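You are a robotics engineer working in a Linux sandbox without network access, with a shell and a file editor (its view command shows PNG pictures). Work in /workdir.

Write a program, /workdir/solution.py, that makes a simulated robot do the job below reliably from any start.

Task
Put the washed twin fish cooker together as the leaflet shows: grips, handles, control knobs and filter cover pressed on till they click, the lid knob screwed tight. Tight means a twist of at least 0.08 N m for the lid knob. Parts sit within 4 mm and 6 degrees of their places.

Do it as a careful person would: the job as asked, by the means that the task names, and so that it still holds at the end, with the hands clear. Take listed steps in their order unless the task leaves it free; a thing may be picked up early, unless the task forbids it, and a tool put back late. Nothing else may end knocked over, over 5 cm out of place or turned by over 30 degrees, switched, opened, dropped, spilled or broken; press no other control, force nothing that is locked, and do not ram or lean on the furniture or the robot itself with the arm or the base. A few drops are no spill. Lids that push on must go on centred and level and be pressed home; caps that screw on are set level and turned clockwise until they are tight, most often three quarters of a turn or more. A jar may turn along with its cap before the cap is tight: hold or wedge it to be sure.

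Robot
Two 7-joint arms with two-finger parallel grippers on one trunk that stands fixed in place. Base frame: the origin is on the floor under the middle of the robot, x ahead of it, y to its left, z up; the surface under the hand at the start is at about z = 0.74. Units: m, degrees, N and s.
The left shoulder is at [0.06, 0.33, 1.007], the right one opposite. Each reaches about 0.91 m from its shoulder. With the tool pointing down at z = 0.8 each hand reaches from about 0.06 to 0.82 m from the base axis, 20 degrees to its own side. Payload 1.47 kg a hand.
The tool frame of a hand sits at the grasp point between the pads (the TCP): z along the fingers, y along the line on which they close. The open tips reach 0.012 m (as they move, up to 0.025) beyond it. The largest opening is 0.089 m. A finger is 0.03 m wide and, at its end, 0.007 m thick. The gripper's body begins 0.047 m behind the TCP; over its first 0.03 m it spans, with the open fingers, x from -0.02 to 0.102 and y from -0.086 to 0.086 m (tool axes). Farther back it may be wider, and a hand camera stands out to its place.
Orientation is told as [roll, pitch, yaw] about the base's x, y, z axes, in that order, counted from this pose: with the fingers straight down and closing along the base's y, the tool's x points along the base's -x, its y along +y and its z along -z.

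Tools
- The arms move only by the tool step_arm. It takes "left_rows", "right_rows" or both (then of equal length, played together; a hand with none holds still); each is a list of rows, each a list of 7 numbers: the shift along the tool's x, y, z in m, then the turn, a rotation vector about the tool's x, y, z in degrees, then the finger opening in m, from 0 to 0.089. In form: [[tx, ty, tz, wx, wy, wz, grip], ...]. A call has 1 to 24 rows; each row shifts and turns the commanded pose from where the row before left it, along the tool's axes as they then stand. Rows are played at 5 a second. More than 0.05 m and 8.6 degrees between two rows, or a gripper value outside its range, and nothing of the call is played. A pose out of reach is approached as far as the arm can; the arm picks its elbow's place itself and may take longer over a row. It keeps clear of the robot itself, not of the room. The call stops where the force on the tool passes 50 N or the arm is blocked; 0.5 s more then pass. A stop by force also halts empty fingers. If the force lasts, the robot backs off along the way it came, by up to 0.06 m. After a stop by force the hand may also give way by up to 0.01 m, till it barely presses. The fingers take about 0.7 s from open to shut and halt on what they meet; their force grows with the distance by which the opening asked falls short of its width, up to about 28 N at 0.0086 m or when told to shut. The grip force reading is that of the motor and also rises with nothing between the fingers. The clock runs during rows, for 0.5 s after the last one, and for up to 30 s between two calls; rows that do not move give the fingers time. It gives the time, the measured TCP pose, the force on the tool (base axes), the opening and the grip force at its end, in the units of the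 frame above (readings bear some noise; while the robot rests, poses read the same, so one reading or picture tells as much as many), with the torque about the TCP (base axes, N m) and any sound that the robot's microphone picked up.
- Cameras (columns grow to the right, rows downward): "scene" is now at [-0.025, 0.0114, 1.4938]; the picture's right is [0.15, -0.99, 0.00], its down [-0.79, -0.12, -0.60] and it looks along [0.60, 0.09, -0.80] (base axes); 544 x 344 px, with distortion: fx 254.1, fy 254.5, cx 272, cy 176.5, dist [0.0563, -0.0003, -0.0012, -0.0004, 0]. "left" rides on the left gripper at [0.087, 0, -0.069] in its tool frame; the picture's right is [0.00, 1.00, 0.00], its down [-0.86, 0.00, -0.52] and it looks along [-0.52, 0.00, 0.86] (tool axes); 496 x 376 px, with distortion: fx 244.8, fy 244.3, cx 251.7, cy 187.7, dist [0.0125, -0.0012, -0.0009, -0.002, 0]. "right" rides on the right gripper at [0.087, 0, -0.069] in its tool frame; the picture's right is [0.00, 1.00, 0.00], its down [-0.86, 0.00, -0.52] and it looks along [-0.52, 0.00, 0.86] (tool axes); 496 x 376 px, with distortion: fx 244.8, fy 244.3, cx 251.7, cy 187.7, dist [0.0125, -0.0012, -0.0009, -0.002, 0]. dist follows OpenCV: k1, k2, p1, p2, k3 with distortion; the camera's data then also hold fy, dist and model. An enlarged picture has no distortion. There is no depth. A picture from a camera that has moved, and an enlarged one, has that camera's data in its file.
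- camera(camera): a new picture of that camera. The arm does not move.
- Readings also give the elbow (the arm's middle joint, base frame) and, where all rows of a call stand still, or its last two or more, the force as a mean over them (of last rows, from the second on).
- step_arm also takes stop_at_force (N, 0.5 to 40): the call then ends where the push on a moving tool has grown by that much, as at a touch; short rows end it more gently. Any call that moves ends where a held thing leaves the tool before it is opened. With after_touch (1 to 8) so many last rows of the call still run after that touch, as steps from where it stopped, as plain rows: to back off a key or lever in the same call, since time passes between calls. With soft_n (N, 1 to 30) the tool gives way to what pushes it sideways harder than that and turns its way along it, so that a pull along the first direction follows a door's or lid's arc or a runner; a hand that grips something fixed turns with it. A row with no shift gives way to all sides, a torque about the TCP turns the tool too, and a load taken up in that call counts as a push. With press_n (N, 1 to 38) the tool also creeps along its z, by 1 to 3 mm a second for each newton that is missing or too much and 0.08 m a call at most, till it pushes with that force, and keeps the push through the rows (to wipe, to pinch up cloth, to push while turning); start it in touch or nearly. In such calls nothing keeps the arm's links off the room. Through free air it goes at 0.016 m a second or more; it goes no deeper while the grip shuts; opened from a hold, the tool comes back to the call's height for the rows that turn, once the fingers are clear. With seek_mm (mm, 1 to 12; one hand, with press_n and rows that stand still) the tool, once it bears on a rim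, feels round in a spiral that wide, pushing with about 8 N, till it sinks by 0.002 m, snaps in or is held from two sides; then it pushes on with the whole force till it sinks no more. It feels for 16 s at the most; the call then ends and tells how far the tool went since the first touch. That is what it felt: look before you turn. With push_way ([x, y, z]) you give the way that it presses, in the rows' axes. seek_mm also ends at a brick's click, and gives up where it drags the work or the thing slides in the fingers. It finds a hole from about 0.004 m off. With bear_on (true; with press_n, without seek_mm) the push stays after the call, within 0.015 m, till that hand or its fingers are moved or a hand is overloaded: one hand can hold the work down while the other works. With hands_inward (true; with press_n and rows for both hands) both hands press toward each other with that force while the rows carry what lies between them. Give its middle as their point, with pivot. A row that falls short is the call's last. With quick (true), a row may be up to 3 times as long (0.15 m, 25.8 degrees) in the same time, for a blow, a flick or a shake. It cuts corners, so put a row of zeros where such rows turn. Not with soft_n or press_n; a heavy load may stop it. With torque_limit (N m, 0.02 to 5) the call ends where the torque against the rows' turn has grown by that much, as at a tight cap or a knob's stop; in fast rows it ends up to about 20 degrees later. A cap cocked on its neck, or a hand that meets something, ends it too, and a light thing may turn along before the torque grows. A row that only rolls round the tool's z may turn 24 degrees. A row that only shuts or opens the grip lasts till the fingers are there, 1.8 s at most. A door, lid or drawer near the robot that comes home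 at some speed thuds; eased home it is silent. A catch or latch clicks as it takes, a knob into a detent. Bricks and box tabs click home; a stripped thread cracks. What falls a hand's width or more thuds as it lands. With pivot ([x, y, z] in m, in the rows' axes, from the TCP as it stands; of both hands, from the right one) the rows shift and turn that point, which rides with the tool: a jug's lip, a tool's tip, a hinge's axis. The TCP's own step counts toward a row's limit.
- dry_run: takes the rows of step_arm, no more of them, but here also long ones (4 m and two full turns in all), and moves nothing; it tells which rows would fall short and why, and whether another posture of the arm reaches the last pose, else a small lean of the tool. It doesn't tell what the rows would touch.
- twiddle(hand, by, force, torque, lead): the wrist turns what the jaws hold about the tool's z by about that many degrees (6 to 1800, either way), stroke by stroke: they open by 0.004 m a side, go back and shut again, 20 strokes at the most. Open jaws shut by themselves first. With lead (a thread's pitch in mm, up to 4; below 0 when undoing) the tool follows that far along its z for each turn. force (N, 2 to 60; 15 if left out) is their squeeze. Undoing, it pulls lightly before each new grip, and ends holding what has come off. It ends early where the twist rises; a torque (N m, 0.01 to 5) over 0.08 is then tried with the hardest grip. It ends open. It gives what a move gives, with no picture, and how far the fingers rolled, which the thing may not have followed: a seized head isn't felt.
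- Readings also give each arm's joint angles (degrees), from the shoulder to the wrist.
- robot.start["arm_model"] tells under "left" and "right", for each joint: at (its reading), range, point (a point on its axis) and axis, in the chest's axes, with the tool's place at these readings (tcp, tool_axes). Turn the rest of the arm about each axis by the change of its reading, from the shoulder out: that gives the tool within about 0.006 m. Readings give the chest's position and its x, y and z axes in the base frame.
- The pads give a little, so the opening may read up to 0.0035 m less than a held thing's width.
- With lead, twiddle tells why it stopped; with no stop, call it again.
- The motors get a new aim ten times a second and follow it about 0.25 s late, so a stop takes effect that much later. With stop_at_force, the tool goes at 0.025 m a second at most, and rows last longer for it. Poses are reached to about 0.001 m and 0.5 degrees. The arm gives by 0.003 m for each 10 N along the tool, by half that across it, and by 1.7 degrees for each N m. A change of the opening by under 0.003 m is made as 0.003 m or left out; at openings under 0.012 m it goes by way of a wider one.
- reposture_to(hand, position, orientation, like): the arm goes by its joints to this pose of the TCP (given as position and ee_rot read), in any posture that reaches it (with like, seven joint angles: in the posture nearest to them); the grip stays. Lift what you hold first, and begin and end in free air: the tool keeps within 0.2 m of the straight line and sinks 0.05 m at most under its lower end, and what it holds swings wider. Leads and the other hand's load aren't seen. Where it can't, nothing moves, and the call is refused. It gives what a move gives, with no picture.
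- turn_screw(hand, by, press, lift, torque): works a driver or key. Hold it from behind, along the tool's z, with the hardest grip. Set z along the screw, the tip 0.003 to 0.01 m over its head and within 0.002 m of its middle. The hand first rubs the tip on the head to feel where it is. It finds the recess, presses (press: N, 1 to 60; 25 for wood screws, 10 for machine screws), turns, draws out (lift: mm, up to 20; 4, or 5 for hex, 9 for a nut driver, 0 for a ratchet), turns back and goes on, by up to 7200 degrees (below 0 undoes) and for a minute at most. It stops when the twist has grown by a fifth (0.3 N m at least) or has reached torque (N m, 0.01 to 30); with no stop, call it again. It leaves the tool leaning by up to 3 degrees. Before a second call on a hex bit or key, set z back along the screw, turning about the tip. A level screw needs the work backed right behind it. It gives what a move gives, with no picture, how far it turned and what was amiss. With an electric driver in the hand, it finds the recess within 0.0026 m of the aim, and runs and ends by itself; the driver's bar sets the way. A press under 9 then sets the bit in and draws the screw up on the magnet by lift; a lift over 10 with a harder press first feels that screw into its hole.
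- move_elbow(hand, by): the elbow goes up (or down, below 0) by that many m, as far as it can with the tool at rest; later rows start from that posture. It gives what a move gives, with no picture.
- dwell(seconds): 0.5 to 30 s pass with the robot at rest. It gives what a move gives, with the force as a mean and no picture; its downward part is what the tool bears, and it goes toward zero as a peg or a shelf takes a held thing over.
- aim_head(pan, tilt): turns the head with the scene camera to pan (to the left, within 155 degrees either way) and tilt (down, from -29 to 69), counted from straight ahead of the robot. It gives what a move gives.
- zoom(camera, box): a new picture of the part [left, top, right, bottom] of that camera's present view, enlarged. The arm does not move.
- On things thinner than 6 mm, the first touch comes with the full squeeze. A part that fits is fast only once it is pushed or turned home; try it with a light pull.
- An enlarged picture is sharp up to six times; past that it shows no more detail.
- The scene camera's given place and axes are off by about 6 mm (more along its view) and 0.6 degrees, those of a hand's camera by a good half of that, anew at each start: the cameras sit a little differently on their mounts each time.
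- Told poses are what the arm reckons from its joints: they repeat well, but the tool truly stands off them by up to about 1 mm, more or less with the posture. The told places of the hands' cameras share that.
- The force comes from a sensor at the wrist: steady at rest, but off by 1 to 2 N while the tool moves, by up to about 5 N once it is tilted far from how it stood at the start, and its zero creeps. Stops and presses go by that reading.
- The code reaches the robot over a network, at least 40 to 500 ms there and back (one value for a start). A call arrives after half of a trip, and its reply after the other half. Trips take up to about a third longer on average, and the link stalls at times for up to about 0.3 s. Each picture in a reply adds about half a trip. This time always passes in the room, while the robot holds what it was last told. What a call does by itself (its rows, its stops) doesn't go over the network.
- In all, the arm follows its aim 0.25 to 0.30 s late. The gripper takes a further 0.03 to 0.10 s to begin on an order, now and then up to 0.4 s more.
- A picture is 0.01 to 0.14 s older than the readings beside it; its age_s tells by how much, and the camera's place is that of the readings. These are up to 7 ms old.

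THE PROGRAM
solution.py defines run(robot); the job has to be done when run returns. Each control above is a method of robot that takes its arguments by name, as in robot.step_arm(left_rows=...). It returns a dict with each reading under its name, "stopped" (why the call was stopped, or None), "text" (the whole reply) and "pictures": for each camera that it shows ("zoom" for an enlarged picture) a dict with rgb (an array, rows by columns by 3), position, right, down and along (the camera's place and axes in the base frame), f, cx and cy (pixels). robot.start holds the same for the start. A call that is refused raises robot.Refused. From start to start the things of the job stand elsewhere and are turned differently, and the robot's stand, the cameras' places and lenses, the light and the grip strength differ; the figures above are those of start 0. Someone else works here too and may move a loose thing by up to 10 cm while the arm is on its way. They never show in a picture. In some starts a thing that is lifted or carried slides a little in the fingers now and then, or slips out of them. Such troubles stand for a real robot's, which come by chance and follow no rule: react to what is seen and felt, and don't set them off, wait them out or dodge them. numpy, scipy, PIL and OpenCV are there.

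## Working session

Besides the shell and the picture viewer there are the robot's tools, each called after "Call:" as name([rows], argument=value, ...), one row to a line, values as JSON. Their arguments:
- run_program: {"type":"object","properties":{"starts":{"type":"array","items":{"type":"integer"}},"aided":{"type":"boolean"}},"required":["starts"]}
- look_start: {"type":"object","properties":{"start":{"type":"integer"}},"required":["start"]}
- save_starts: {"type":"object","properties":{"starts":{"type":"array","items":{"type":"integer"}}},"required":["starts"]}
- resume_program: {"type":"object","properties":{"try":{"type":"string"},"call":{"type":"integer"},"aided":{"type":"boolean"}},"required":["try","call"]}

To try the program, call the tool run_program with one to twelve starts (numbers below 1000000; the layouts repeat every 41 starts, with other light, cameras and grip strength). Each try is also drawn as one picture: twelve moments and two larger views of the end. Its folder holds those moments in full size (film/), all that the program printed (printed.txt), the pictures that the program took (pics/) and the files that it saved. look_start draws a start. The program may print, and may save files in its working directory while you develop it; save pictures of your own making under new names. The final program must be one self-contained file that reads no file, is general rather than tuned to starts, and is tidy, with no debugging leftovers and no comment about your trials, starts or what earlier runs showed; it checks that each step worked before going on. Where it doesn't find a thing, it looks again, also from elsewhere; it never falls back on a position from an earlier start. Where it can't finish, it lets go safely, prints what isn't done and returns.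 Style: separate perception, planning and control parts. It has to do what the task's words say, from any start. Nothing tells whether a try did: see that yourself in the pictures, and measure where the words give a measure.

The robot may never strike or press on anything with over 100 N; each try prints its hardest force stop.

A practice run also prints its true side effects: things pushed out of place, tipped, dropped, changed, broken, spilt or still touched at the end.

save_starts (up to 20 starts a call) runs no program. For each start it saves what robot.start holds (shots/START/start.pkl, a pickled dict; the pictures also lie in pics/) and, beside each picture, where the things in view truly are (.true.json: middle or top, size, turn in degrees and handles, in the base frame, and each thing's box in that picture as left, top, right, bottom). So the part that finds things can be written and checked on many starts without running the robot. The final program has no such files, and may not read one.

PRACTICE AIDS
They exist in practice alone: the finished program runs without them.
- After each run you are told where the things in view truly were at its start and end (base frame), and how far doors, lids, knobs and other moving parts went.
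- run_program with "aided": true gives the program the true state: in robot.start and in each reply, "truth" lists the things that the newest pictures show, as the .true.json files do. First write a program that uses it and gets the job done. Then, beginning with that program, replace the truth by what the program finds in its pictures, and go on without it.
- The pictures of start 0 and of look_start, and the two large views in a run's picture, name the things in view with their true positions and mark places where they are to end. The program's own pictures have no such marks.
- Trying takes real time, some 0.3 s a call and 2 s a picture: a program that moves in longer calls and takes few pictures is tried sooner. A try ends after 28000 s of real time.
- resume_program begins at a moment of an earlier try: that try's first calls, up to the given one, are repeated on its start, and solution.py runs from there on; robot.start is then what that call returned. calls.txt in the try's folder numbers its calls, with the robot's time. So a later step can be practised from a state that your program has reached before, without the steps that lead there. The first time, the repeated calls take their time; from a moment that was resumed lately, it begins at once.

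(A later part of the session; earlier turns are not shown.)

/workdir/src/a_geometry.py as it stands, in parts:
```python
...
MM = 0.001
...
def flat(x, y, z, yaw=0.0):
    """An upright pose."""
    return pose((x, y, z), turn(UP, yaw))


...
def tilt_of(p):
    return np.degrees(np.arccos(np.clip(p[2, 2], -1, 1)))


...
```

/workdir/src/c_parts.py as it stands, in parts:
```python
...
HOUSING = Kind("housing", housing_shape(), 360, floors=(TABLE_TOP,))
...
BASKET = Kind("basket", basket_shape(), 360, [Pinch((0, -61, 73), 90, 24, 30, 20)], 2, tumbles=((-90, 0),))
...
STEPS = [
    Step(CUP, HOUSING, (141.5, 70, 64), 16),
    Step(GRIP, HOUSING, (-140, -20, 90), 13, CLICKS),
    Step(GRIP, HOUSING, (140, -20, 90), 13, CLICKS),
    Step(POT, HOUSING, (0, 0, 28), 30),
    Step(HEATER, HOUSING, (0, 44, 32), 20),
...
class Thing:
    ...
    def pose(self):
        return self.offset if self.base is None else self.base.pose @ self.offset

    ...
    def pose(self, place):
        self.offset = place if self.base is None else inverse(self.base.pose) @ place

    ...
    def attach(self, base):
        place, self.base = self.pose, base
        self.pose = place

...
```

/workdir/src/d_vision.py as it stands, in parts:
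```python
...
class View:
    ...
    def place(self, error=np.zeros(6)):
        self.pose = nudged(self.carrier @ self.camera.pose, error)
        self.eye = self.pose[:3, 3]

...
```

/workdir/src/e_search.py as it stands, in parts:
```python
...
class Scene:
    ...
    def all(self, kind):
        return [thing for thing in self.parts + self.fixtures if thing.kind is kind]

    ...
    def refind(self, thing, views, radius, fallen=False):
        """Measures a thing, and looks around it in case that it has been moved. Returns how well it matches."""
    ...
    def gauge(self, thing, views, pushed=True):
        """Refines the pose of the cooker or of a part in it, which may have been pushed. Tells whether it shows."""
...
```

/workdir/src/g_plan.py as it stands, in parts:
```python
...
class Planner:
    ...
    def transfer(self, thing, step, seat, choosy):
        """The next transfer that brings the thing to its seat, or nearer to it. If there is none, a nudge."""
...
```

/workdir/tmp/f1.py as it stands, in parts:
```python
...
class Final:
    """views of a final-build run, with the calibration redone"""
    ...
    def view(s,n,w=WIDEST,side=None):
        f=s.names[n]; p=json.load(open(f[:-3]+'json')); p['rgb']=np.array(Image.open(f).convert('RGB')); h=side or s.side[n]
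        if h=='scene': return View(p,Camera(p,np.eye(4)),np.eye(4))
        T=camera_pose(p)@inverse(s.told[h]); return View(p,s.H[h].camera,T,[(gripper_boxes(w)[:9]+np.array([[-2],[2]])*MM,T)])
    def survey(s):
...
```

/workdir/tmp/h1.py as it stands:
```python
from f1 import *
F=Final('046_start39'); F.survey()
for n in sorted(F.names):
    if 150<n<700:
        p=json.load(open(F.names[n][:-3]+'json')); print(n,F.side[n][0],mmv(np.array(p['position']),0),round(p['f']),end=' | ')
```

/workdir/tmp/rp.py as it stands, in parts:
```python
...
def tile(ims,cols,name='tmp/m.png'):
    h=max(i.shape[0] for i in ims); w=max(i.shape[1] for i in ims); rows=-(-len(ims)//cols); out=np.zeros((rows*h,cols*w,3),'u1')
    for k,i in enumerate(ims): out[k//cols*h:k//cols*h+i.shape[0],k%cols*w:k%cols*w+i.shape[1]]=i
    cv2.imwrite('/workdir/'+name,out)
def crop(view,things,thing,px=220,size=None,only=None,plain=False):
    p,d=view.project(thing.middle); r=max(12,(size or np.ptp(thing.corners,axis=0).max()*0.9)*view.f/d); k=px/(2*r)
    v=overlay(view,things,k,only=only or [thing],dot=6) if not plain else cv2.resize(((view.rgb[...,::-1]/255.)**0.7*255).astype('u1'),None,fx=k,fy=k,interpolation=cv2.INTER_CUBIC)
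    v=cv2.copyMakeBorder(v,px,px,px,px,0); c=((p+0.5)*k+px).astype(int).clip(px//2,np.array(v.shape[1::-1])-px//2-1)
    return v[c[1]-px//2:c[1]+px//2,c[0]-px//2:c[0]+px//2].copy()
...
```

```bash
cd /workdir/tmp; export OMP_NUM_THREADS=1 OPENBLAS_NUM_THREADS=1; sed -i 's/150<n<700/700<n<860/' h1.py; python h1.py; cat > h2.py <<'EOF'
from f1 import *
F=Final('046_start39'); F.survey()
ims=[]
for n in [n for n in sorted(F.names) if 163<n<262][:24]:
    im=cv2.resize(cv2.imread(F.names[n]),None,fx=.55,fy=.55); cv2.putText(im,str(n),(5,20),0,0.6,(0,255,255),2); ims.append(im)
tile(ims,6)
EOF
python h2.py; sed -n 150,200p ../runs/046_start39/calls.txt | awk '{printf "%s:%s:%s ", $1,$2, substr($4,1,3)}'
```

```text
704 l (384 136 1278) 245 | 705 l (384 136 1278) 462 | 708 l (279 196 1277) 245 | 709 l (279 196 1277) 449 | 713 l (280 76 1278) 245 | 714 l (280 76 1278) 430 | 718 r (699 -37 1183) 245 | 719 r (699 -37 1183) 402 | 721 r (679 -297 1183) 245 | 722 r (679 -297 1183) 372 | 724 r (419 -256 1183) 245 | 725 r (419 -256 1183) 377 | 729 l (419 40 1192) 245 | 730 l (419 40 1192) 457 | 733 l (620 251 1192) 245 | 734 l (620 251 1192) 376 | 736 l (380 499 1192) 245 | 737 l (380 500 1192) 412 | 739 l (601 639 1191) 245 | 740 l (601 639 1191) 418 | 743 l (438 781 1191) 245 | 744 l (439 781 1191) 531 | 746 l (394 131 1205) 245 | 747 l (394 132 1205) 550 | 750 l (290 192 1205) 245 | 751 l (290 192 1205) 541 | 754 l (288 71 1205) 245 | 755 l (289 71 1205) 516 | 758 l (477 110 1162) 245 | 760 l (416 261 1161) 245 | 762 l (393 131 1283) 245 | 763 l (393 131 1283) 459 | 766 l (288 192 1283) 245 | 767 l (288 192 1283) 449 | 770 l (288 71 1283) 245 | 771 l (288 71 1283) 432 | 775 r (699 -38 1183) 245 | 776 r (699 -37 1183) 402 | 778 r (679 -297 1183) 245 | 779 r (679 -297 1183) 372 |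 781 r (419 -256 1183) 245 | 782 r (419 -256 1183) 377 | 785 l (420 40 1192) 245 | 786 l (420 40 1192) 455 | 789 l (620 251 1192) 245 | 790 l (620 251 1192) 376 | 792 l (380 500 1191) 245 | 793 l (380 500 1191) 412 | 796 l (601 640 1191) 245 | 797 l (601 640 1192) 416 | 800 l (442 779 1191) 245 | 801 l (442 779 1191) 531 | 804 l (394 132 1205) 245 | 805 l (394 132 1205) 550 | 808 l (290 193 1204) 245 | 809 l (290 193 1204) 538 | 812 l (288 70 1204) 245 | 813 l (289 71 1204) 516 | 816 l (477 110 1162) 245 | 818 l (416 260 1161) 245 | 820 l (393 132 1284) 245 | 821 l (393 132 1284) 450 | 824 l (288 194 1285) 245 | 825 l (288 193 1285) 442 | 828 l (289 71 1285) 245 | 829 l (289 72 1285) 428 | 832 r (699 -37 1183) 245 | 833 r (699 -37 1183) 402 | 835 r (679 -297 1183) 245 | 836 r (679 -297 1183) 372 | 838 r (419 -257 1183) 245 | 839 r (419 -257 1183) 377 | 842 l (420 41 1192) 245 | 843 l (420 41 1192) 455 | 845 l (621 250 1192) 245 | 846 l (621 250 1191) 376 | 848 l (381 501 1191) 245 | 849 l (381 500 1191) 412 | 851 l (601 641 1191) 245 | 852 l (601 641 1192) 418 | 854 l (440 780 1192) 245 | 855 l (440 780 1192) 531 | 858 l (393 133 1203) 245 | 859 l (393 133 1203) 543 | 150:294.7:ste 151:294.8:cam 152:297.1:ste 153:297.2:cam 154:300.9:ste 155:302.5:ste 156:306.9:ste 157:308.8:ste 158:310.7:ste 159:312.5:ste 160:314.4:ste 161:316.3:ste 162:317.3:ste 163:318.2:ste 164:319.1:ste 165:319.9:ste 166:321.5:ste 167:322.6:ste 168:323.5:ste 169:324.4:ste 170:325.6:ste 171:326.9:ste 172:328.1:ste 173:330.0:ste 174:331.9:ste 175:333.7:ste 176:335.6:ste 177:337.1:ste 178:338.1:ste 179:339.2:ste 180:340.3:ste 181:342.6:ste 182:345.7:rep 183:345.8:zoo 184:347.4:rep 185:347.6:zoo 186:350.2:rep 187:350.3:cam 188:350.5:zoo 189:352.1:rep 190:352.2:cam 191:352.4:zoo 192:353.6:rep 193:354.7:ste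 194:354.8:cam 195:355.0:zoo 196:363.6:rep 197:364.6:ste 198:364.8:cam 199:364.9:zoo 200:366.3:ste 
```

View /workdir/tmp/m.png

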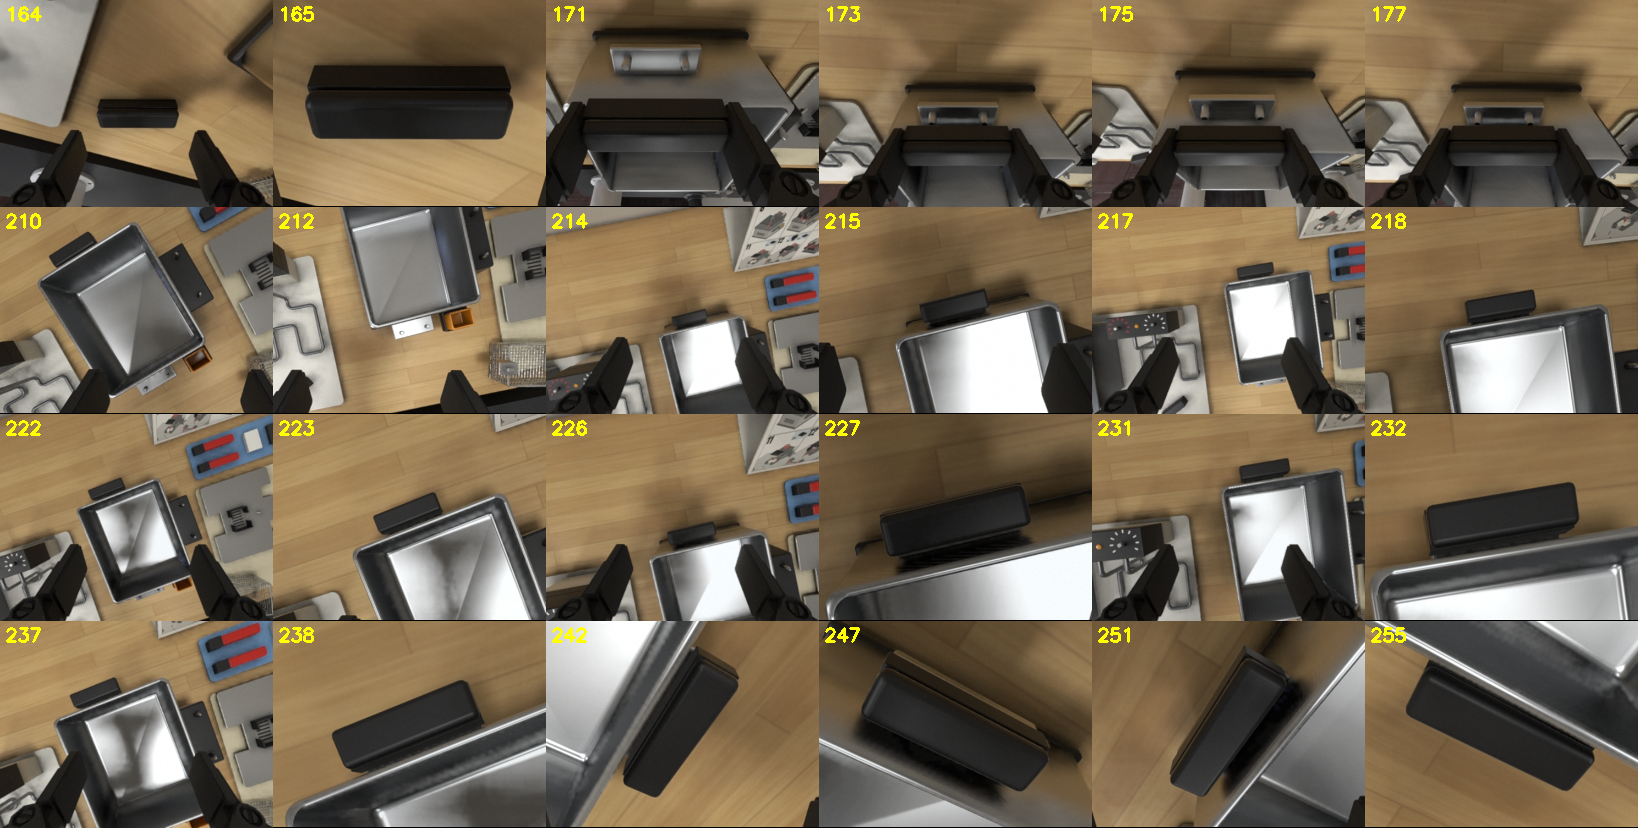

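```bash
cd /workdir/tmp; export OMP_NUM_THREADS=1 OPENBLAS_NUM_THREADS=1; cat > h3.py <<'EOF'
from f1 import *
F=Final('046_start39'); F.survey(); S=F.S; P=F.crew.planner; H=S.all(HOUSING)[0]
for k,st in enumerate(STEPS[:9]):
    base=[t for t in S.all(st.base) if t.base or t is H][st.which]; th=[t for t in S.all(st.part) if not t.base][0]
    th.attach(base); th.offset=th.seat=pose(np.array(st.seat)*MM)
S.gauge(H,[F.view(758),F.view(760)])
b=[t for t in S.all(BASKET) if not t.base][0]; b.pose=flat(.31,.13,.74,100)
t=time.time(); V=[F.view(n) for n in (704,705,708,709,713,714)]
s=S.refind(b,V,0.16,True); print(s,ps(b.pose),mmv(b.middle),np.round(b.pose[2,:3],2),time.time()-t)
V=[F.view(n) for n in (746,747,750,751,754,755)]
s=S.refind(b,V,0.03,True); print(s,ps(b.pose),mmv(b.middle),np.round(b.pose[2,:3],2),time.time()-t)
tile([crop(v,S.parts,b,px=400,size=0.16) for v in V[1::2]]+[crop(v,S.parts,b,px=400,size=0.16,plain=True) for v in V[1::2]],3)
st=STEPS[9]; seat=H.pose@pose(np.array(st.seat)*MM)
for _ in range(3):
    t=time.time(); p=P.transfer(b,st,seat,True)
    if isinstance(p,Nudge): print('nudge',ps(p.start),ps(p.end)); break
    print(p.hand.side,p.final,p.taken_by,ps(p.grasp.hold),'pick tilt',180-tilt_of(b.pose@p.grasp.hold),'put tilt',180-tilt_of(p.place@p.grasp.hold),ps(p.place),time.time()-t); b.pose=p.place
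    if p.final: break
EOF
python h3.py; cat s1.log | tail -3
```

```text
0.027360126437500198 (314 131 742)y101t2 (326.7 130.3 789.4) [ 0.01 -0.03  1.  ] 38.4150869846344
0.0 (315 129 743)y101t2 (327.6 129.8 789.6) [-0.02 -0.03  1.  ] 74.74773859977722
left True None (0 -58 102)y-90t175 pick tilt 7.0828041520545355 put tilt 4.995471532415223 (485 180 789)y-177t0 0.4283905029296875
044_start213 0.8>0.8(0.98) -0.6>-0.6(0.98) 0.7>0.6(0.97) -0.6>-0.6(0.98) 1.0>1.1(0.97) -0.5>-0.5(0.98)
044_start215 -0.8>-0.9(0.96) -1.0>-1.0(0.98) -0.6>-0.7(0.96) -0.7>-0.7(0.98) -0.5>-0.6(0.96) -0.7>-0.8(0.99)
044_start216 0.5>0.6(0.97) -0.4>-0.3(0.98) 0.3>0.4(0.97) -0.6>-0.5(0.98) 0.1>0.1(0.97) -1.0>-1.0(0.98)
```

View /workdir/tmp/m.png

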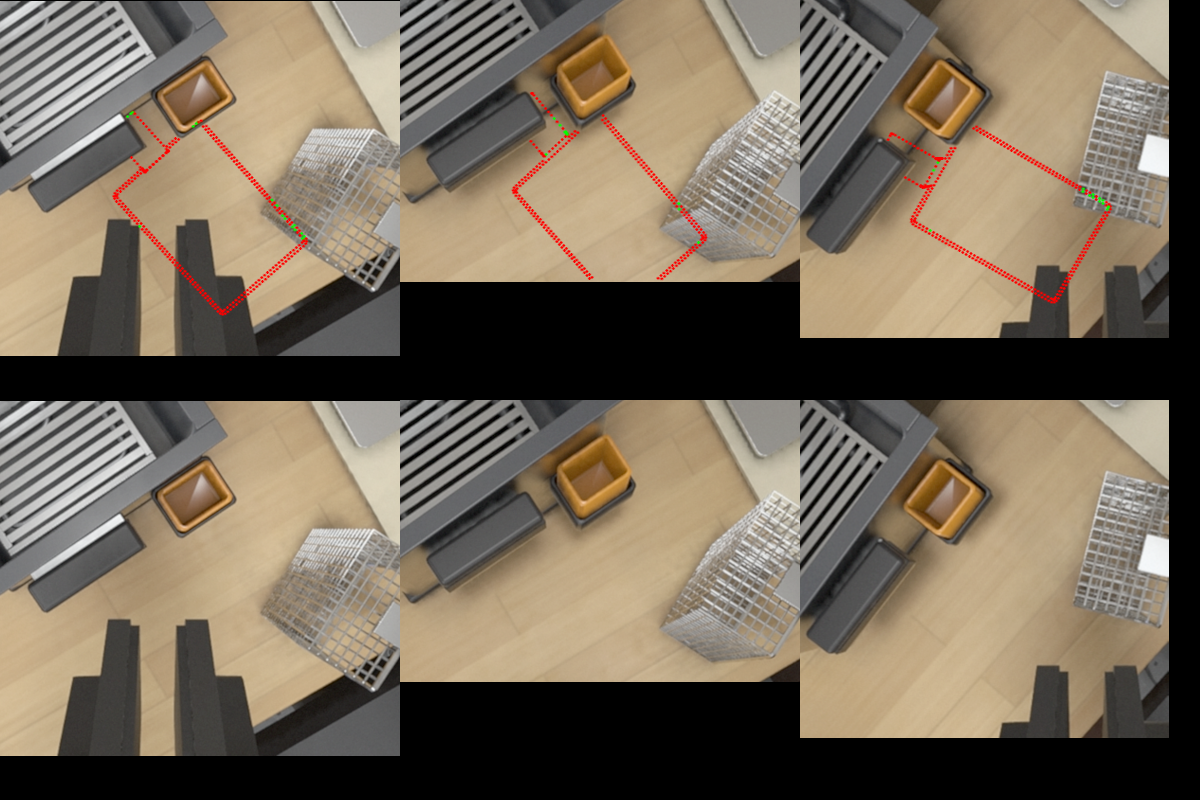

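```bash
cd /workdir && ls && ls src old | head -80 && cat src/i_job.py
```

```text
__pycache__
ba.py
build.py
dev.py
devhooks.py
devlib.py
devshapes.py
dimfit.py
lab.py
lg.sh
montage.py
old
ortho.py
pics
rect.py
runs
shots
shw.py
solution.py
src
start0
tmp
old:
b_shape.py
d_vision.py
f_arm.py
h_control.py
solution_031.py
solution_039.py
solution_046.py
src_030
src_031
src_037
src_038
src_039
src_044
src_045
src_046

src:
a_geometry.py
b_shape.py
c_parts.py
d_vision.py
e_search.py
f_arm.py
g_plan.py
h_control.py
i_job.py


# ======================================================================================
# The job
# ======================================================================================


class Crew:
    """The two hands, what is known of the room, and moves along planned routes."""

    def __init__(self, robot):
        self.link, self.scene = Link(robot), Scene()
        self.left = Hand(self.link, "left", (0, 15, -15), (0.41, 0.29, 0.15), 20)
        self.right = Hand(self.link, "right", (30, 44, 17), (0.44, 0.09, 0.55), 90)
        self.planner = Planner(self.scene, [self.left, self.right])

    def route(self, hand, goal):
        router = self.planner.router(hand)
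        ways = ([router.skimming] if hand.load and not hand.load.kind.stand else []) + [router.route, router.detour]
        legs = next(filter(None, (way(hand.joints, hand.pose, goal) for way in ways)), None)
        if not legs:
            raise Setback(f"the {hand.side} hand has no safe route")
        return legs

    def go(self, hand, goal):
        hand.travel(self.route(hand, goal))

    def try_to_reach(self, hand, goal, room):
        """Goes to a pose if there is that much room around it and a plain route to it. Tells whether it did."""
        router = self.planner.router(hand)
        legs = router.clearance(goal, room + 0.01)[0] > room and router.route(hand.joints, hand.pose, goal)
        if legs:
            hand.travel(legs)
        return bool(legs)

    def carry(self, hand, goal):
        """Takes a load to the goal, and feels its way down."""
        *before, descent = self.route(hand, goal)
        hand.travel(before)
        if hand.follow(descent.tools, GENTLE, stop_at_force=6):
            raise Setback(f"the {hand.load.kind.name} met something on its way down")

    def park(self, hand):
        """Takes a hand home. One that is hemmed in feels its way up first."""
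        if alike(hand.pose, hand.home, 0.01, 5):
            return
        try:
            self.go(hand, hand.home)
        except Setback:
            hand.move(raised(hand.pose, 0.1), GENTLE, stop_at_force=4)
            self.go(hand, hand.home)

    def make_way_for(self, hand):
        self.park(self.planner.other(hand))


class Lookout:
    """Takes the cameras to where they can see, and keeps the scene up to date.

    The guard can't be seen under the lid. If both baskets slide there, it counts as jolted along with them.
    """

    EYES = {"right": [(0.70, -0.04), (0.68, -0.30), (0.42, -0.26)],
            "left": [(0.42, 0.04), (0.62, 0.25), (0.38, 0.50), (0.60, 0.64), (0.44, 0.78)]}
    EYE_HEIGHT, JOLT = 1.19, 2.8 * MM
    AREA = (0.1, -0.65), (1.0, 1.05)

    def __init__(self, crew):
        self.crew, self.scene = crew, crew.scene
        self.hunts, self.lost, self.jolted = collections.Counter(), set(), False

    def head_view(self, picture=None):
        picture = picture or self.crew.link.picture("scene")
        return View(picture, Camera(picture, np.eye(4)), np.eye(4))

    def find_table(self):
        views = [self.head_view(self.crew.link.readings["pictures"]["scene"])]
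        for pan in (0, -20, 20, 0):
            if self.scene.find_table(views):
                return
            self.crew.link.call("aim_head", pan=pan, tilt=50)
            views.append(self.head_view())
        raise Setback("the table can't be made out")

    def put_eye(self, hand, eye):
        """Takes the hand's camera to a point or near it, looking down. Tells whether it can get there.

        Where the point is too near the shoulder, the camera looks back from farther out.
        """
        aside, out = np.array([0, -np.sign(eye[1]), 0]), -hand.inward(eye)
        for shift, rise, lean in ((0, 0, 28), (0.05 * aside, 0, 28), (0, 0.06, 28), (0.1 * aside, 0, 28),
                                  (0.04 * aside, 0.12, 28), (0.16 * aside, 0, 28), (0.09 * out, 0.06, 10),
                                  (0.16 * out, 0.06, 0)):
            point = eye + shift + min(rise, max(self.EYE_HEIGHT - eye[2], 0)) * UP
            tool = hand.arm.facing_out(point, lean)
            if self.crew.try_to_reach(hand, shifted(tool, point - apply(tool, hand.camera.pose[:3, 3])), 0.03):
                return True
        return False

    def view_from(self, hand, eye, points):
        """A whole view down from a point and one that is enlarged to the points, if the camera can get there."""
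        return [hand.look(), hand.look(points)] if self.put_eye(hand, eye) else []

    def sweep(self, shift=(0, 0, 0)):
        """Views of the whole table."""
        views = []
        for hand in (self.crew.right, self.crew.left):
            self.crew.make_way_for(hand)
            for eye in np.array([(*place, self.EYE_HEIGHT) for place in self.EYES[hand.side]]) + shift:
                views += self.view_from(hand, eye, [(eye[0] + x, eye[1], TABLE_TOP) for x in (-0.19, 0.19)])
        return views

    def survey(self):
        """Finds everything on the table and calibrates the hands' cameras on it."""
        scene, views = self.scene, []
        self.find_table()
        for shift, least in (((0, 0, 0), 0.41), ((-0.05, 0.06, -0.06), 0.35), ((0.04, 0.1, -0.04), Scene.SHOWS)):
            views += self.sweep(shift)
            for hand in self.crew.planner.hands:
                calibrate_on_fingers(hand.camera, [view for view in views if view.camera is hand.camera and view.whole])
            for view in views:
                view.place()
            scene.survey_table([view for view in views if view.whole])
            scene.find(PARTS, views, *self.AREA, 3 * MM, least)
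            if all(len(scene.all(kind)) == kind.count for kind in PARTS):
                break
        if not scene.all(HOUSING):
            raise Setback("the housing can't be found")
        overview = [view for view in views if view.whole] + [self.head_view()]
        scene.find([WIDE_MAT, NARROW_MAT], overview, (0, -0.8), (1.1, 1.2), 5 * MM, 0.1)
        scene.find([LEAFLET], overview, (0.55, -0.8), (1.3, 1.2), 5 * MM, 0.1)
        scene.fixtures = [thing for thing in scene.fixtures if thing.kind is not UNSEEN]
        self.calibrate(views)
        for stand in scene.all(STAND):
            stand.attach(None)

    def calibrate(self, views):
        """Adds views round the housing, fits the cameras along with the parts, and seeks doubtful parts anew."""
        scene, hand, housing = self.scene, self.crew.left, self.scene.all(HOUSING)[0]
        for spin in (-120, -40, 40, 120):
            self.crew.go(hand, hand.arm.facing_out(housing.pose[:3, 3] + 0.26 * UP, 8, spin))
            views.append(hand.look())
        scene.calibrate(views)
        scene.survey_table([view for view in views if view.whole])
        for part in scene.parts:
            if scene.measure(part, best_views(part, views, 4)) < Scene.SURE:
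                scene.refind(part, views, np.inf)

    def check_on(self, hand, thing):
        """Looks for a thing from where the hand is, and hunts for it if it doesn't show well there.

        Some things show poorly from there, so less is asked after each hunt.
        """
        hunts, views = self.hunts[thing], [hand.look(), hand.look(thing.corners)]
        askew = hunts and tilt_of(thing.pose) > 5
        score = self.scene.confirm(thing, views) if askew else self.scene.refind(thing, views, 0.12)
        if score < (Scene.LIKELY / hunts if hunts else Scene.SURE):
            self.hunt(thing)
        elif hunts and not askew:
            self.scene.tell_twins(thing, views)

    def nearest_hand(self, thing):
        """The hand that is best placed to look at a thing, with the other one out of its way."""
        hand = min(self.crew.planner.hands,
                   key=lambda hand: np.linalg.norm(thing.middle - hand.arm.shoulder) + 0.2 * (hand is self.crew.right))
        self.crew.make_way_for(hand)
        return hand

    def look_round(self, thing, radius):
        """Looks for a thing within a radius from three sides. Returns how well it matches, or None without a view."""
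        hand, middle, views = self.nearest_hand(thing), thing.middle, []
        points = np.vstack([thing.corners + (*shift, 0) for shift in circle(radius / 2, count=4)])
        over = middle + (0.2 + 0.6 * radius + np.ptp(thing.boxes) / 3) * UP + 0.03 * hand.inward(middle)
        for shift in circle(0.07, count=3):
            views += self.view_from(hand, over + (*shift, 0), points)
        return self.scene.refind(thing, views, radius, thing.kind is not HOUSING) if views else None

    def inspect(self, thing):
        """Looks at the sides of a fallen thing, for the mark that tells which way up it lies."""
        hand, views = self.nearest_hand(thing), []
        hand.grip(WIDEST)
        for spin in (-135, -45, 45, 135):
            for back, lean in ((0.08, 0), (0.08, 20), (0.16, 10)):
                tool = hand.arm.facing_out(thing.middle, lean, spin) @ pose((0, 0, -back))
                if self.crew.try_to_reach(hand, tool, 0.02):
                    views.append(hand.look(thing.corners))
                    break
        self.scene.tell_twins(thing, views)

    def hunt(self, thing):
        """Finds a thing that may have fallen or been moved: near where it was, else anywhere on the table."""
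        self.hunts[thing] += 1
        self.lost.add(thing)
        score = self.look_round(thing, 0.16) or 0.0
        if score < Scene.SURE:
            score = self.scene.refind(thing, self.sweep(), np.inf, thing.kind is not HOUSING)
        close_score = self.look_round(thing, 0.03)
        if (score if close_score is None else close_score) < Scene.LIKELY:
            raise Setback(f"the {thing.kind.name} can't be found")
        self.lost.discard(thing)
        if thing.kind.mark:
            self.inspect(thing)

    def oversee(self, hand, thing):
        """Measures the cooker from above, with what lies loose in it and the given part. Returns the views.

        A handle is measured as one with its basket.
        """
        cooker, views = thing.stack[0], []
        parts = [part for part in self.scene.parts if part.borne_by([cooker])]
        points = np.vstack([part.corners for part in parts])
        over = np.r_[(points.min(0) + points.max(0))[:2] / 2, TABLE_TOP + 0.42]
        inward = hand.inward(over)
        for back, aside in ((0.04, 0.06), (0.15, -0.06)):
            if self.put_eye(hand, over + back * inward + aside * np.cross(UP, inward)):
                views.append(hand.look(points))
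                if thing is not cooker and thing.kind not in BULKY:
                    views.append(hand.look(thing.corners))
        if not self.scene.gauge(cooker, views):
            self.hunt(cooker)
            views = self.view_from(hand, np.r_[cooker.middle[:2], over[2]] + 0.08 * inward, thing.corners)
        covered = any(part.kind in LIDS for part in parts)
        baskets = {part: part.offset for part in parts if part.kind is BASKET}
        for part in sorted(parts, key=lambda part: len(part.stack)):
            wanted = part in thing.stack[1:] or part.kind in FLOATING
            if wanted and part.kind is not HANDLE and not (covered and part.kind is GUARD):
                if self.scene.gauge(part, views) and covered and part.kind is BASKET:
                    self.scene.scan(part, views)
        if covered:
            slide = np.mean([(basket.offset - before)[:2, 3] for basket, before in baskets.items()], 0)
            self.jolted |= np.linalg.norm(slide) > self.JOLT
        return views

    def peer_at(self, guard):
        """Measures the guard under the baskets, from over the gaps before and behind them."""
        hand, views = self.crew.left, []
        for y in (-0.06, 0.06):
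            if self.put_eye(hand, apply(guard.base.pose, (0, y, 0.36))):
                views.append(hand.look(guard.corners))
        if self.scene.gauge(guard, views):
            self.scene.scan(guard, views)


class Fitter:
    """Takes the parts to their seats and fastens them."""

    SAG, KNOB_PERCH, THREAD_TURNS, THREAD_PITCH = 2, 1.6 * MM, 2.75, 1.0
    STRADDLE, SQUEEZED = 40 * MM, 47 * MM
    PROBES = np.vstack([np.zeros((2, 2)), circle(1.4, count=6)[[0, 3, 1, 4, 2, 5]]]) * MM

    def __init__(self, crew, lookout):
        self.crew, self.lookout, self.scene, self.planner = crew, lookout, crew.scene, crew.planner
        self.mounted, self.clicked_on, self.fallback = [], [], None
        self.doubted, self.unseated = set(), set()

    def mount(self, step):
        """Does one step of the leaflet, with whichever of the like parts is nearest and gives least trouble."""
        base = [thing for thing in self.scene.all(HOUSING) + self.mounted if thing.kind is step.base][step.which]
        troubles = {thing: 0 for thing in self.scene.all(step.part) if thing not in self.mounted}
        if not troubles:
            raise Setback(f"the {step.part.name} can't be found")
        if step.part in (POT, HEATER):
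            self.touch_up(self.draw_near)
        if step.part in LIDS:
            self.touch_up(self.right_guard)
        moves, shoulder = 0, self.crew.left.arm.shoulder
        while not any(thing in self.mounted for thing in troubles):
            thing = min(troubles, key=lambda thing: np.linalg.norm(thing.middle - shoulder) + troubles[thing] // 2)
            if moves > 9:
                raise Setback(f"the {thing.kind.name} doesn't get to its seat")
            try:
                moves += self.advance(thing, step, base, moves < 2)
            except Setback as trouble:
                troubles[thing] += 1
                self.recover()
                if sum(troubles.values()) > 7:
                    raise
                print(f"Trying the {thing.kind.name} again: {trouble}.")
                self.look_again(thing, base)
        self.touch_up(self.true_up)

    def touch_up(self, correction):
        """Makes a correction that the job can go on without."""
        try:
            correction()
        except Setback as trouble:
            print(f"A correction was left out: {trouble}.")
            self.recover()

    def lift_lid(self):
        """Takes the finished lid off the pot, as one part from now on, and lays it on the table."""
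        hand, lid = self.crew.left, next(part for part in self.mounted if part.kind in LIDS)
        pot, seat = lid.base, lid.due
        self.scene.parts = [part for part in self.scene.parts if part.base is not lid]
        self.mounted, self.clicked_on = ([part for part in parts if not part.borne_by([lid])]
< truncated lines 347-456 >
...ning)
        self.lookout.check_on(hand, thing)
        if not (alike(thing.pose, planned, 5 * MM, 8) and alike(hand.pose, planned @ hover, 0.01, 5)):
            return False
        hand.move(thing.pose @ hover)
        self.close_on(plan, thing)
        self.fallback = Transfer(hand, plan.grasp, plan.opening, thing.pose)
        self.unseated.discard(thing)
        if plan.grasp.pinch.slant:
            thing.pose = thing.pose @ about_flange(plan.grasp, self.SAG)
            hand.gripped = thing.offset
        return True

    def close_on(self, plan, thing):
        hand, goal = plan.hand, thing.pose @ plan.grasp.hold
        hand.move(goal, GENTLE, stop_at_force=6)
        if alike(hand.pose, goal, 3 * MM, 3):
            hand.grip(0)
            if self.holds(plan):
                return hand.hold(thing)
            hand.grip(plan.opening)
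        thing.failed.append(plan.grasp.hold)
        raise Setback(f"the fingers missed the {thing.kind.name}")

    def check_load(self, plan, *views):
        """Checks that the hand still holds its load, and measures how it sits in the fingers."""
        if not self.holds(plan):
            raise Setback(f"the {plan.hand.load.kind.name} has slipped")
        self.scene.gauge_load(plan.hand, views)

    def release(self, plan, thing, base=None):
        hand = plan.hand
        hand.grip(min(plan.opening, plan.grasp.width + 8 * MM))
        hand.hold(None)
        thing.attach(base)
        hand.back_off(Planner.HOVER)

    def put_down(self, plan, thing):
        hand = plan.hand
        self.crew.carry(hand, raised(plan.place, 0.02) @ inverse(thing.offset))
        self.check_load(plan, hand.look(thing.corners))
        hand.move(raised(plan.place, 0.012) @ inverse(thing.offset), GENTLE, stop_at_force=5)
        if not hand.move(raised(hand.pose, -0.025), CREEP, stop_at_force=4):
            raise Setback(f"nothing bears the {thing.kind.name}")
        self.release(plan, thing)
        thing.pose = pose((*thing.pose[:2, 3], plan.place[2, 3]), plan.place[:3, :3])
        self.scene.let_fall(thing)
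        thing.failed.clear()

    def pass_on(self, plan, thing, step, seat):
        """Passes the thing to the other hand. Returns that hand's transfer."""
        giver, taker, take = plan.hand, self.planner.other(plan.hand), plan.taken_by
        taking = Transfer(taker, take, take.width + 0.012, plan.place)
        self.crew.go(giver, plan.place @ inverse(thing.offset))
        self.check_load(plan, giver.look(thing.corners))
        taker.grip(taking.opening)
        for back in (0.1, Planner.HOVER):
            self.crew.go(taker, thing.pose @ take.hold @ pose((0, 0, -back)))
            view = taker.look(thing.corners)
            view.blockers.append((gripper_boxes(giver.width), giver.pose))
            fit({thing: doubt_at_pads(thing.pose, thing.pose @ take.hold, take.width, (2, 2, 0.2), (1, 1, 2))},
                [view], self.scene.parts, WIDE)
        taker.move(thing.pose @ take.hold @ pose((0, 0, -Planner.HOVER)))
        self.close_on(taking, thing)
        giver.grip(plan.grasp.width + 0.012)
        giver.hold(None)
        giver.back_off(0.1)
        self.crew.park(giver)
        picks = [(0, take, taking.opening)]
        onward = (self.planner.standing(taker, thing, picks, step, self.planner.seatings(thing, step, seat))
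                  or self.planner.staging(taker, thing, picks, np.eye(4), grasps_of(thing.kind)))
        if not onward:
            raise Setback(f"there is no room to stand the {thing.kind.name}")
        self.fallback = onward
        return onward

    def install(self, plan, thing, step, base):
        self.crew.link.clicked = False
        self.bring(plan, thing, step, base)
        (self.sink if plan.grasp.pinch.slant else self.land)(plan, thing, step, base)
        if thing.kind.pointer:
            self.point(plan.hand, thing, base.pose @ thing.seat)
        if step.joint == SCREWS:
            self.screw(plan, thing)
        for force in (24, 28):
            if step.joint == CLICKS and not self.crew.link.clicked:
                plan.hand.press(force)
        self.release(plan, thing, base)
        if step.joint == CLICKS and not self.crew.link.clicked:
            self.push_home(plan, thing, base)
        self.accept(thing, step)

    def aim(self, plan, thing, base, height):
        """Looks at the held thing and, unless that hides it, at its base.

        Returns the tool's pose that has the thing at a height over its seat, and whether the base is in doubt.
        """
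        views, overseen = [plan.hand.look(np.vstack([base.corners, thing.corners]))], base.pose
        if thing.kind.pointer:
            views.append(plan.hand.look(thing.corners))
        self.check_load(plan, *views)
        missed = thing.kind not in BULKY and base.kind is not BASKET and not self.scene.gauge(base, views, False)
        seat, base.pose = base.pose @ thing.seat, overseen
        return raised(seat, height) @ inverse(thing.offset), missed

    def glance(self, plan, thing, base):
        """Measures the base anew, from where the held thing is out of the way."""
        hand, views = plan.hand, []
        start = hand.pose
        for aside in (-0.028, 0.028):
            with contextlib.suppress(Setback):
                self.crew.go(hand, raised(start, 0.06) @ pose((0, aside, 0)))
                views.append(hand.look(base.corners))
                views[-1].blockers.append((thing.boxes, thing.pose))
        self.scene.gauge(base, views)
        self.crew.carry(hand, start)

    def bring(self, plan, thing, step, base):
        """Carries the thing to just over its seat."""
        hand, height = plan.hand, step.hover + step.drop * MM
        goal = raised(base.pose @ thing.seat, height) @ inverse(thing.offset)
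        for _ in range(3):
            *before, descent = self.crew.route(hand, goal)
            hand.travel(before)
            planned, (goal, missed) = goal, self.aim(plan, thing, base, height)
            if missed and thing not in self.doubted:
                self.doubted.add(thing)
                raise Setback(f"the {base.kind.name} isn't where it was")
            if alike(goal, planned, 0.01, 6):
                break
        path = goal @ inverse(planned) @ descent.tools
        hand.move(path[0])
        if hand.follow(path, GENTLE, stop_at_force=6):
            raise Setback(f"the {thing.kind.name} met something on its way in")

    def land(self, plan, thing, step, base):
        """Lines the thing up and lowers it into its seat. A floating base would follow a search, so it is probed."""
        hand, firm = plan.hand, base.kind not in FLOATING
        for number, probe in enumerate(self.PROBES[:4] if firm else self.PROBES):
            if number % 3 == 1 and thing.kind not in BULKY:
                self.glance(plan, thing, base)
            for _ in range(3):
                goal = shifted(self.aim(plan, thing, base, step.hover + step.drop * MM)[0], (*probe, 0))
                settled = alike(hand.pose, goal, 1.5 * MM, 1)
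                hand.move(goal, GENTLE, stop_at_force=6)
                if settled:
                    break
            if self.lower(hand, thing, step, base, 4, firm):
                return
        raise Setback(f"the {thing.kind.name} doesn't go in")

    def sink(self, plan, thing, step, base):
        """Rolls a slanted pinch upright, with the thing partly in its base, and lowers it the rest of the way."""
        hand, place = plan.hand, thing.pose
        holds = place @ rolled_holds(plan.grasp)
        hand.follow(holds, GENTLE)
        thing.pose = place
        if not any(self.lower(hand, thing, step, base, 7, True) for _ in range(3)):
            hand.follow(holds[::-1], GENTLE)
            thing.pose = place
            raise Setback(f"the {thing.kind.name} doesn't go in")

    def lower(self, hand, thing, step, base, force, search):
        """Lowers the thing till it bears. Unless it has passed the entry of its seat, lifts it again and says so."""
        def height():
            return thing.pose[2, 3] - (base.pose @ thing.seat)[2, 3]

        inside = (step.entry - max(2, 0.35 * (step.entry - step.drop))) * MM
        bears = hand.move(raised(hand.pose, -height() - 0.012), CREEP, stop_at_force=force)
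        if search and height() > inside:
            hand.press(8, 0, seek_mm=5)
        if bears and -6 * MM < height() < inside:
            return True
        hand.move(raised(hand.pose, step.hover + step.drop * MM - height()), GENTLE)
        return False

    def point(self, hand, knob, seat):
        """Turns a knob that has landed on its shaft till it points as its seat does."""
        for _ in range(3):
            knob.pose = flat(*knob.pose[:2, 3], seat[2, 3] + self.KNOB_PERCH, yaw_of(knob.pose))
            views = [hand.look(knob.corners)]
            fit({knob: doubt(1, 0.3, 0.1, 0.1)}, views, self.scene.parts, NARROW)
            turn_to_pointer(knob, views, self.scene.parts)
            error = yaw_of(inverse(knob.pose) @ seat)
            if not 1.5 < abs(error) < 20:
                break
            hand.move(about(knob.pose[:3, 3], turn(UP, error)) @ hand.pose, CREEP, stop_at_force=6)

    def true_up(self):
        """Shifts the parts that lie loose in the cooker to the middles of their seats, where they can be gripped."""
        for part in self.mounted:
            group = [part] + [thing for thing in self.clicked_on if thing.base is part]
            for slack in (1.8, 2.5, 2.8) if part.kind in FLOATING else ():
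                if all(alike(thing.pose, thing.due, slack * MM, slack) for thing in group):
                    break
                way = None if self.laden(part) else self.planner.regrip(group)
                if way:
                    self.shift(part, *way)
                    self.lookout.oversee(self.crew.left, way[0])

    def laden(self, part):
        """Whether a part that was set on later keeps this one from being shifted."""
        later = self.mounted[self.mounted.index(part) + 1:]
        return part.kind in (POT, GUARD) and any(thing.kind is BASKET for thing in later)

    def shift(self, part, thing, hold, opening):
        """Grips a thing that is the part or is fast on it, and slides it to where it is due."""
        hand = self.crew.left
        hand.grip(opening)
        self.crew.go(hand, thing.pose @ hold @ pose((0, 0, -Planner.HOVER)))
        if not hand.move(thing.pose @ hold, GENTLE, stop_at_force=5):
            hand.grip(0)
            before = hand.pose
            goal, lift = thing.due @ inverse(thing.pose) @ before, 0 if part.kind is POT else 2 * MM
            hand.follow([raised(before, lift), raised(goal, lift)], CREEP, stop_at_force=9)
            hand.move(goal, CREEP, stop_at_force=9)
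            part.pose = hand.pose @ inverse(before) @ part.pose
            hand.grip(opening)
        hand.back_off(Planner.HOVER)

    def right_guard(self):
        """Checks the guard under the baskets. To shift it, the fingers press their inner walls against its handle."""
        guard, baskets = self.scene.all(GUARD)[0], self.scene.all(BASKET)
        for _ in range(3):
            self.lookout.peer_at(guard)
            if alike(guard.pose, guard.due, 2.8 * MM, 2.8):
                break
            with self.scene.without(baskets):
                way = self.planner.regrip([guard])
            if not way:
                break
            before = guard.pose
            self.shift(guard, guard, way[1], self.STRADDLE)
            for basket in baskets:
                squeezed = inverse(before) @ basket.pose
                squeezed[0, 3] = np.sign(squeezed[0, 3]) * self.SQUEEZED
                basket.pose = guard.pose @ squeezed
            self.lookout.oversee(self.crew.left, guard.base)
            self.true_up()

    def push_home(self, plan, thing, base):
        """Presses a thing that sits on its seat with the fingertips, till it clicks."""
        hand, pinch = plan.hand, plan.grasp.pinch
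        top = apply(base.pose @ thing.seat, (np.array(pinch.centre) + pinch.height / 2 * UP) * MM)
        tool = pose(top, hand.pose[:3, :3]) @ pose((0, 0, -tip_reach(0)))
        hand.grip(0)
        hand.move(raised(tool, 0.015))
        hand.move(raised(tool, -0.003), CREEP, stop_at_force=4)
        for force in (28, 36):
            if not self.crew.link.clicked:
                hand.press(force)
        hand.move(raised(tool, Planner.HOVER))
        if not self.crew.link.clicked:
            thing.attach(None)
            raise Setback(f"the {thing.kind.name} doesn't click")

    def screw(self, plan, thing):
        """Turns the thing clockwise till it is tight. If that comes too soon, it has caught askew and is undone."""
        hand, total, tight = plan.hand, 0, False
        hand.press(4)
        for _ in range(4):
            if not tight:
                angle, tight = hand.twiddle(720, 0.13, self.THREAD_PITCH)
                total += angle
        if not (tight and total > self.THREAD_TURNS * 360):
            hand.twiddle(-min(total + 360, 1800), 0.5, -self.THREAD_PITCH)
            hand.grip(0)
            raise Setback(f"the {thing.kind.name} doesn't get tight on its seat")

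    def accept(self, thing, step):
        """Checks that the thing that has been let go sits in its seat, and counts it as mounted."""
        thing.offset = thing.seat = pose(np.array(step.seat) * MM)
        views = self.lookout.oversee(self.crew.left, thing)
        if step.joint == RESTS and not self.scene.sits(thing, views, step.drop * MM):
            thing.attach(None)
            self.unseated.add(thing)
            raise Setback(f"the {thing.kind.name} doesn't sit in its seat")
        self.mounted.append(thing)
        if step.joint == CLICKS:
            self.clicked_on.append(thing)


def assemble(lookout, fitter):
    """Follows the leaflet. If the guard has been jolted under the lid, the lid comes off and goes on again."""
    lookout.survey()
    for step in STEPS:
        fitter.mount(step)
    for _ in range(2):
        if lookout.jolted:
            print("The baskets have slid under the lid: lifting it to check the guard.")
            lookout.jolted = False
            fitter.lift_lid()
            fitter.mount(LID_BACK_ON)


def run(robot):
    crew = Crew(robot)
    lookout = Lookout(crew)
    fitter = Fitter(crew, lookout)
    try:
        assemble(lookout, fitter)
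        print("All parts are mounted.")
    except Exception as trouble:
        print(f"Stopped: {trouble}. Not mounted:", ", ".join(step.part.name for step in STEPS[len(fitter.mounted):]))
        with contextlib.suppress(Setback):
            fitter.recover()
    for part in fitter.mounted:
        if not alike(part.pose, part.due, 4 * MM, 6):
            print(f"The {part.kind.name} is off its place.")
    for hand in crew.planner.hands:
        with contextlib.suppress(Setback):
            crew.park(hand)
```

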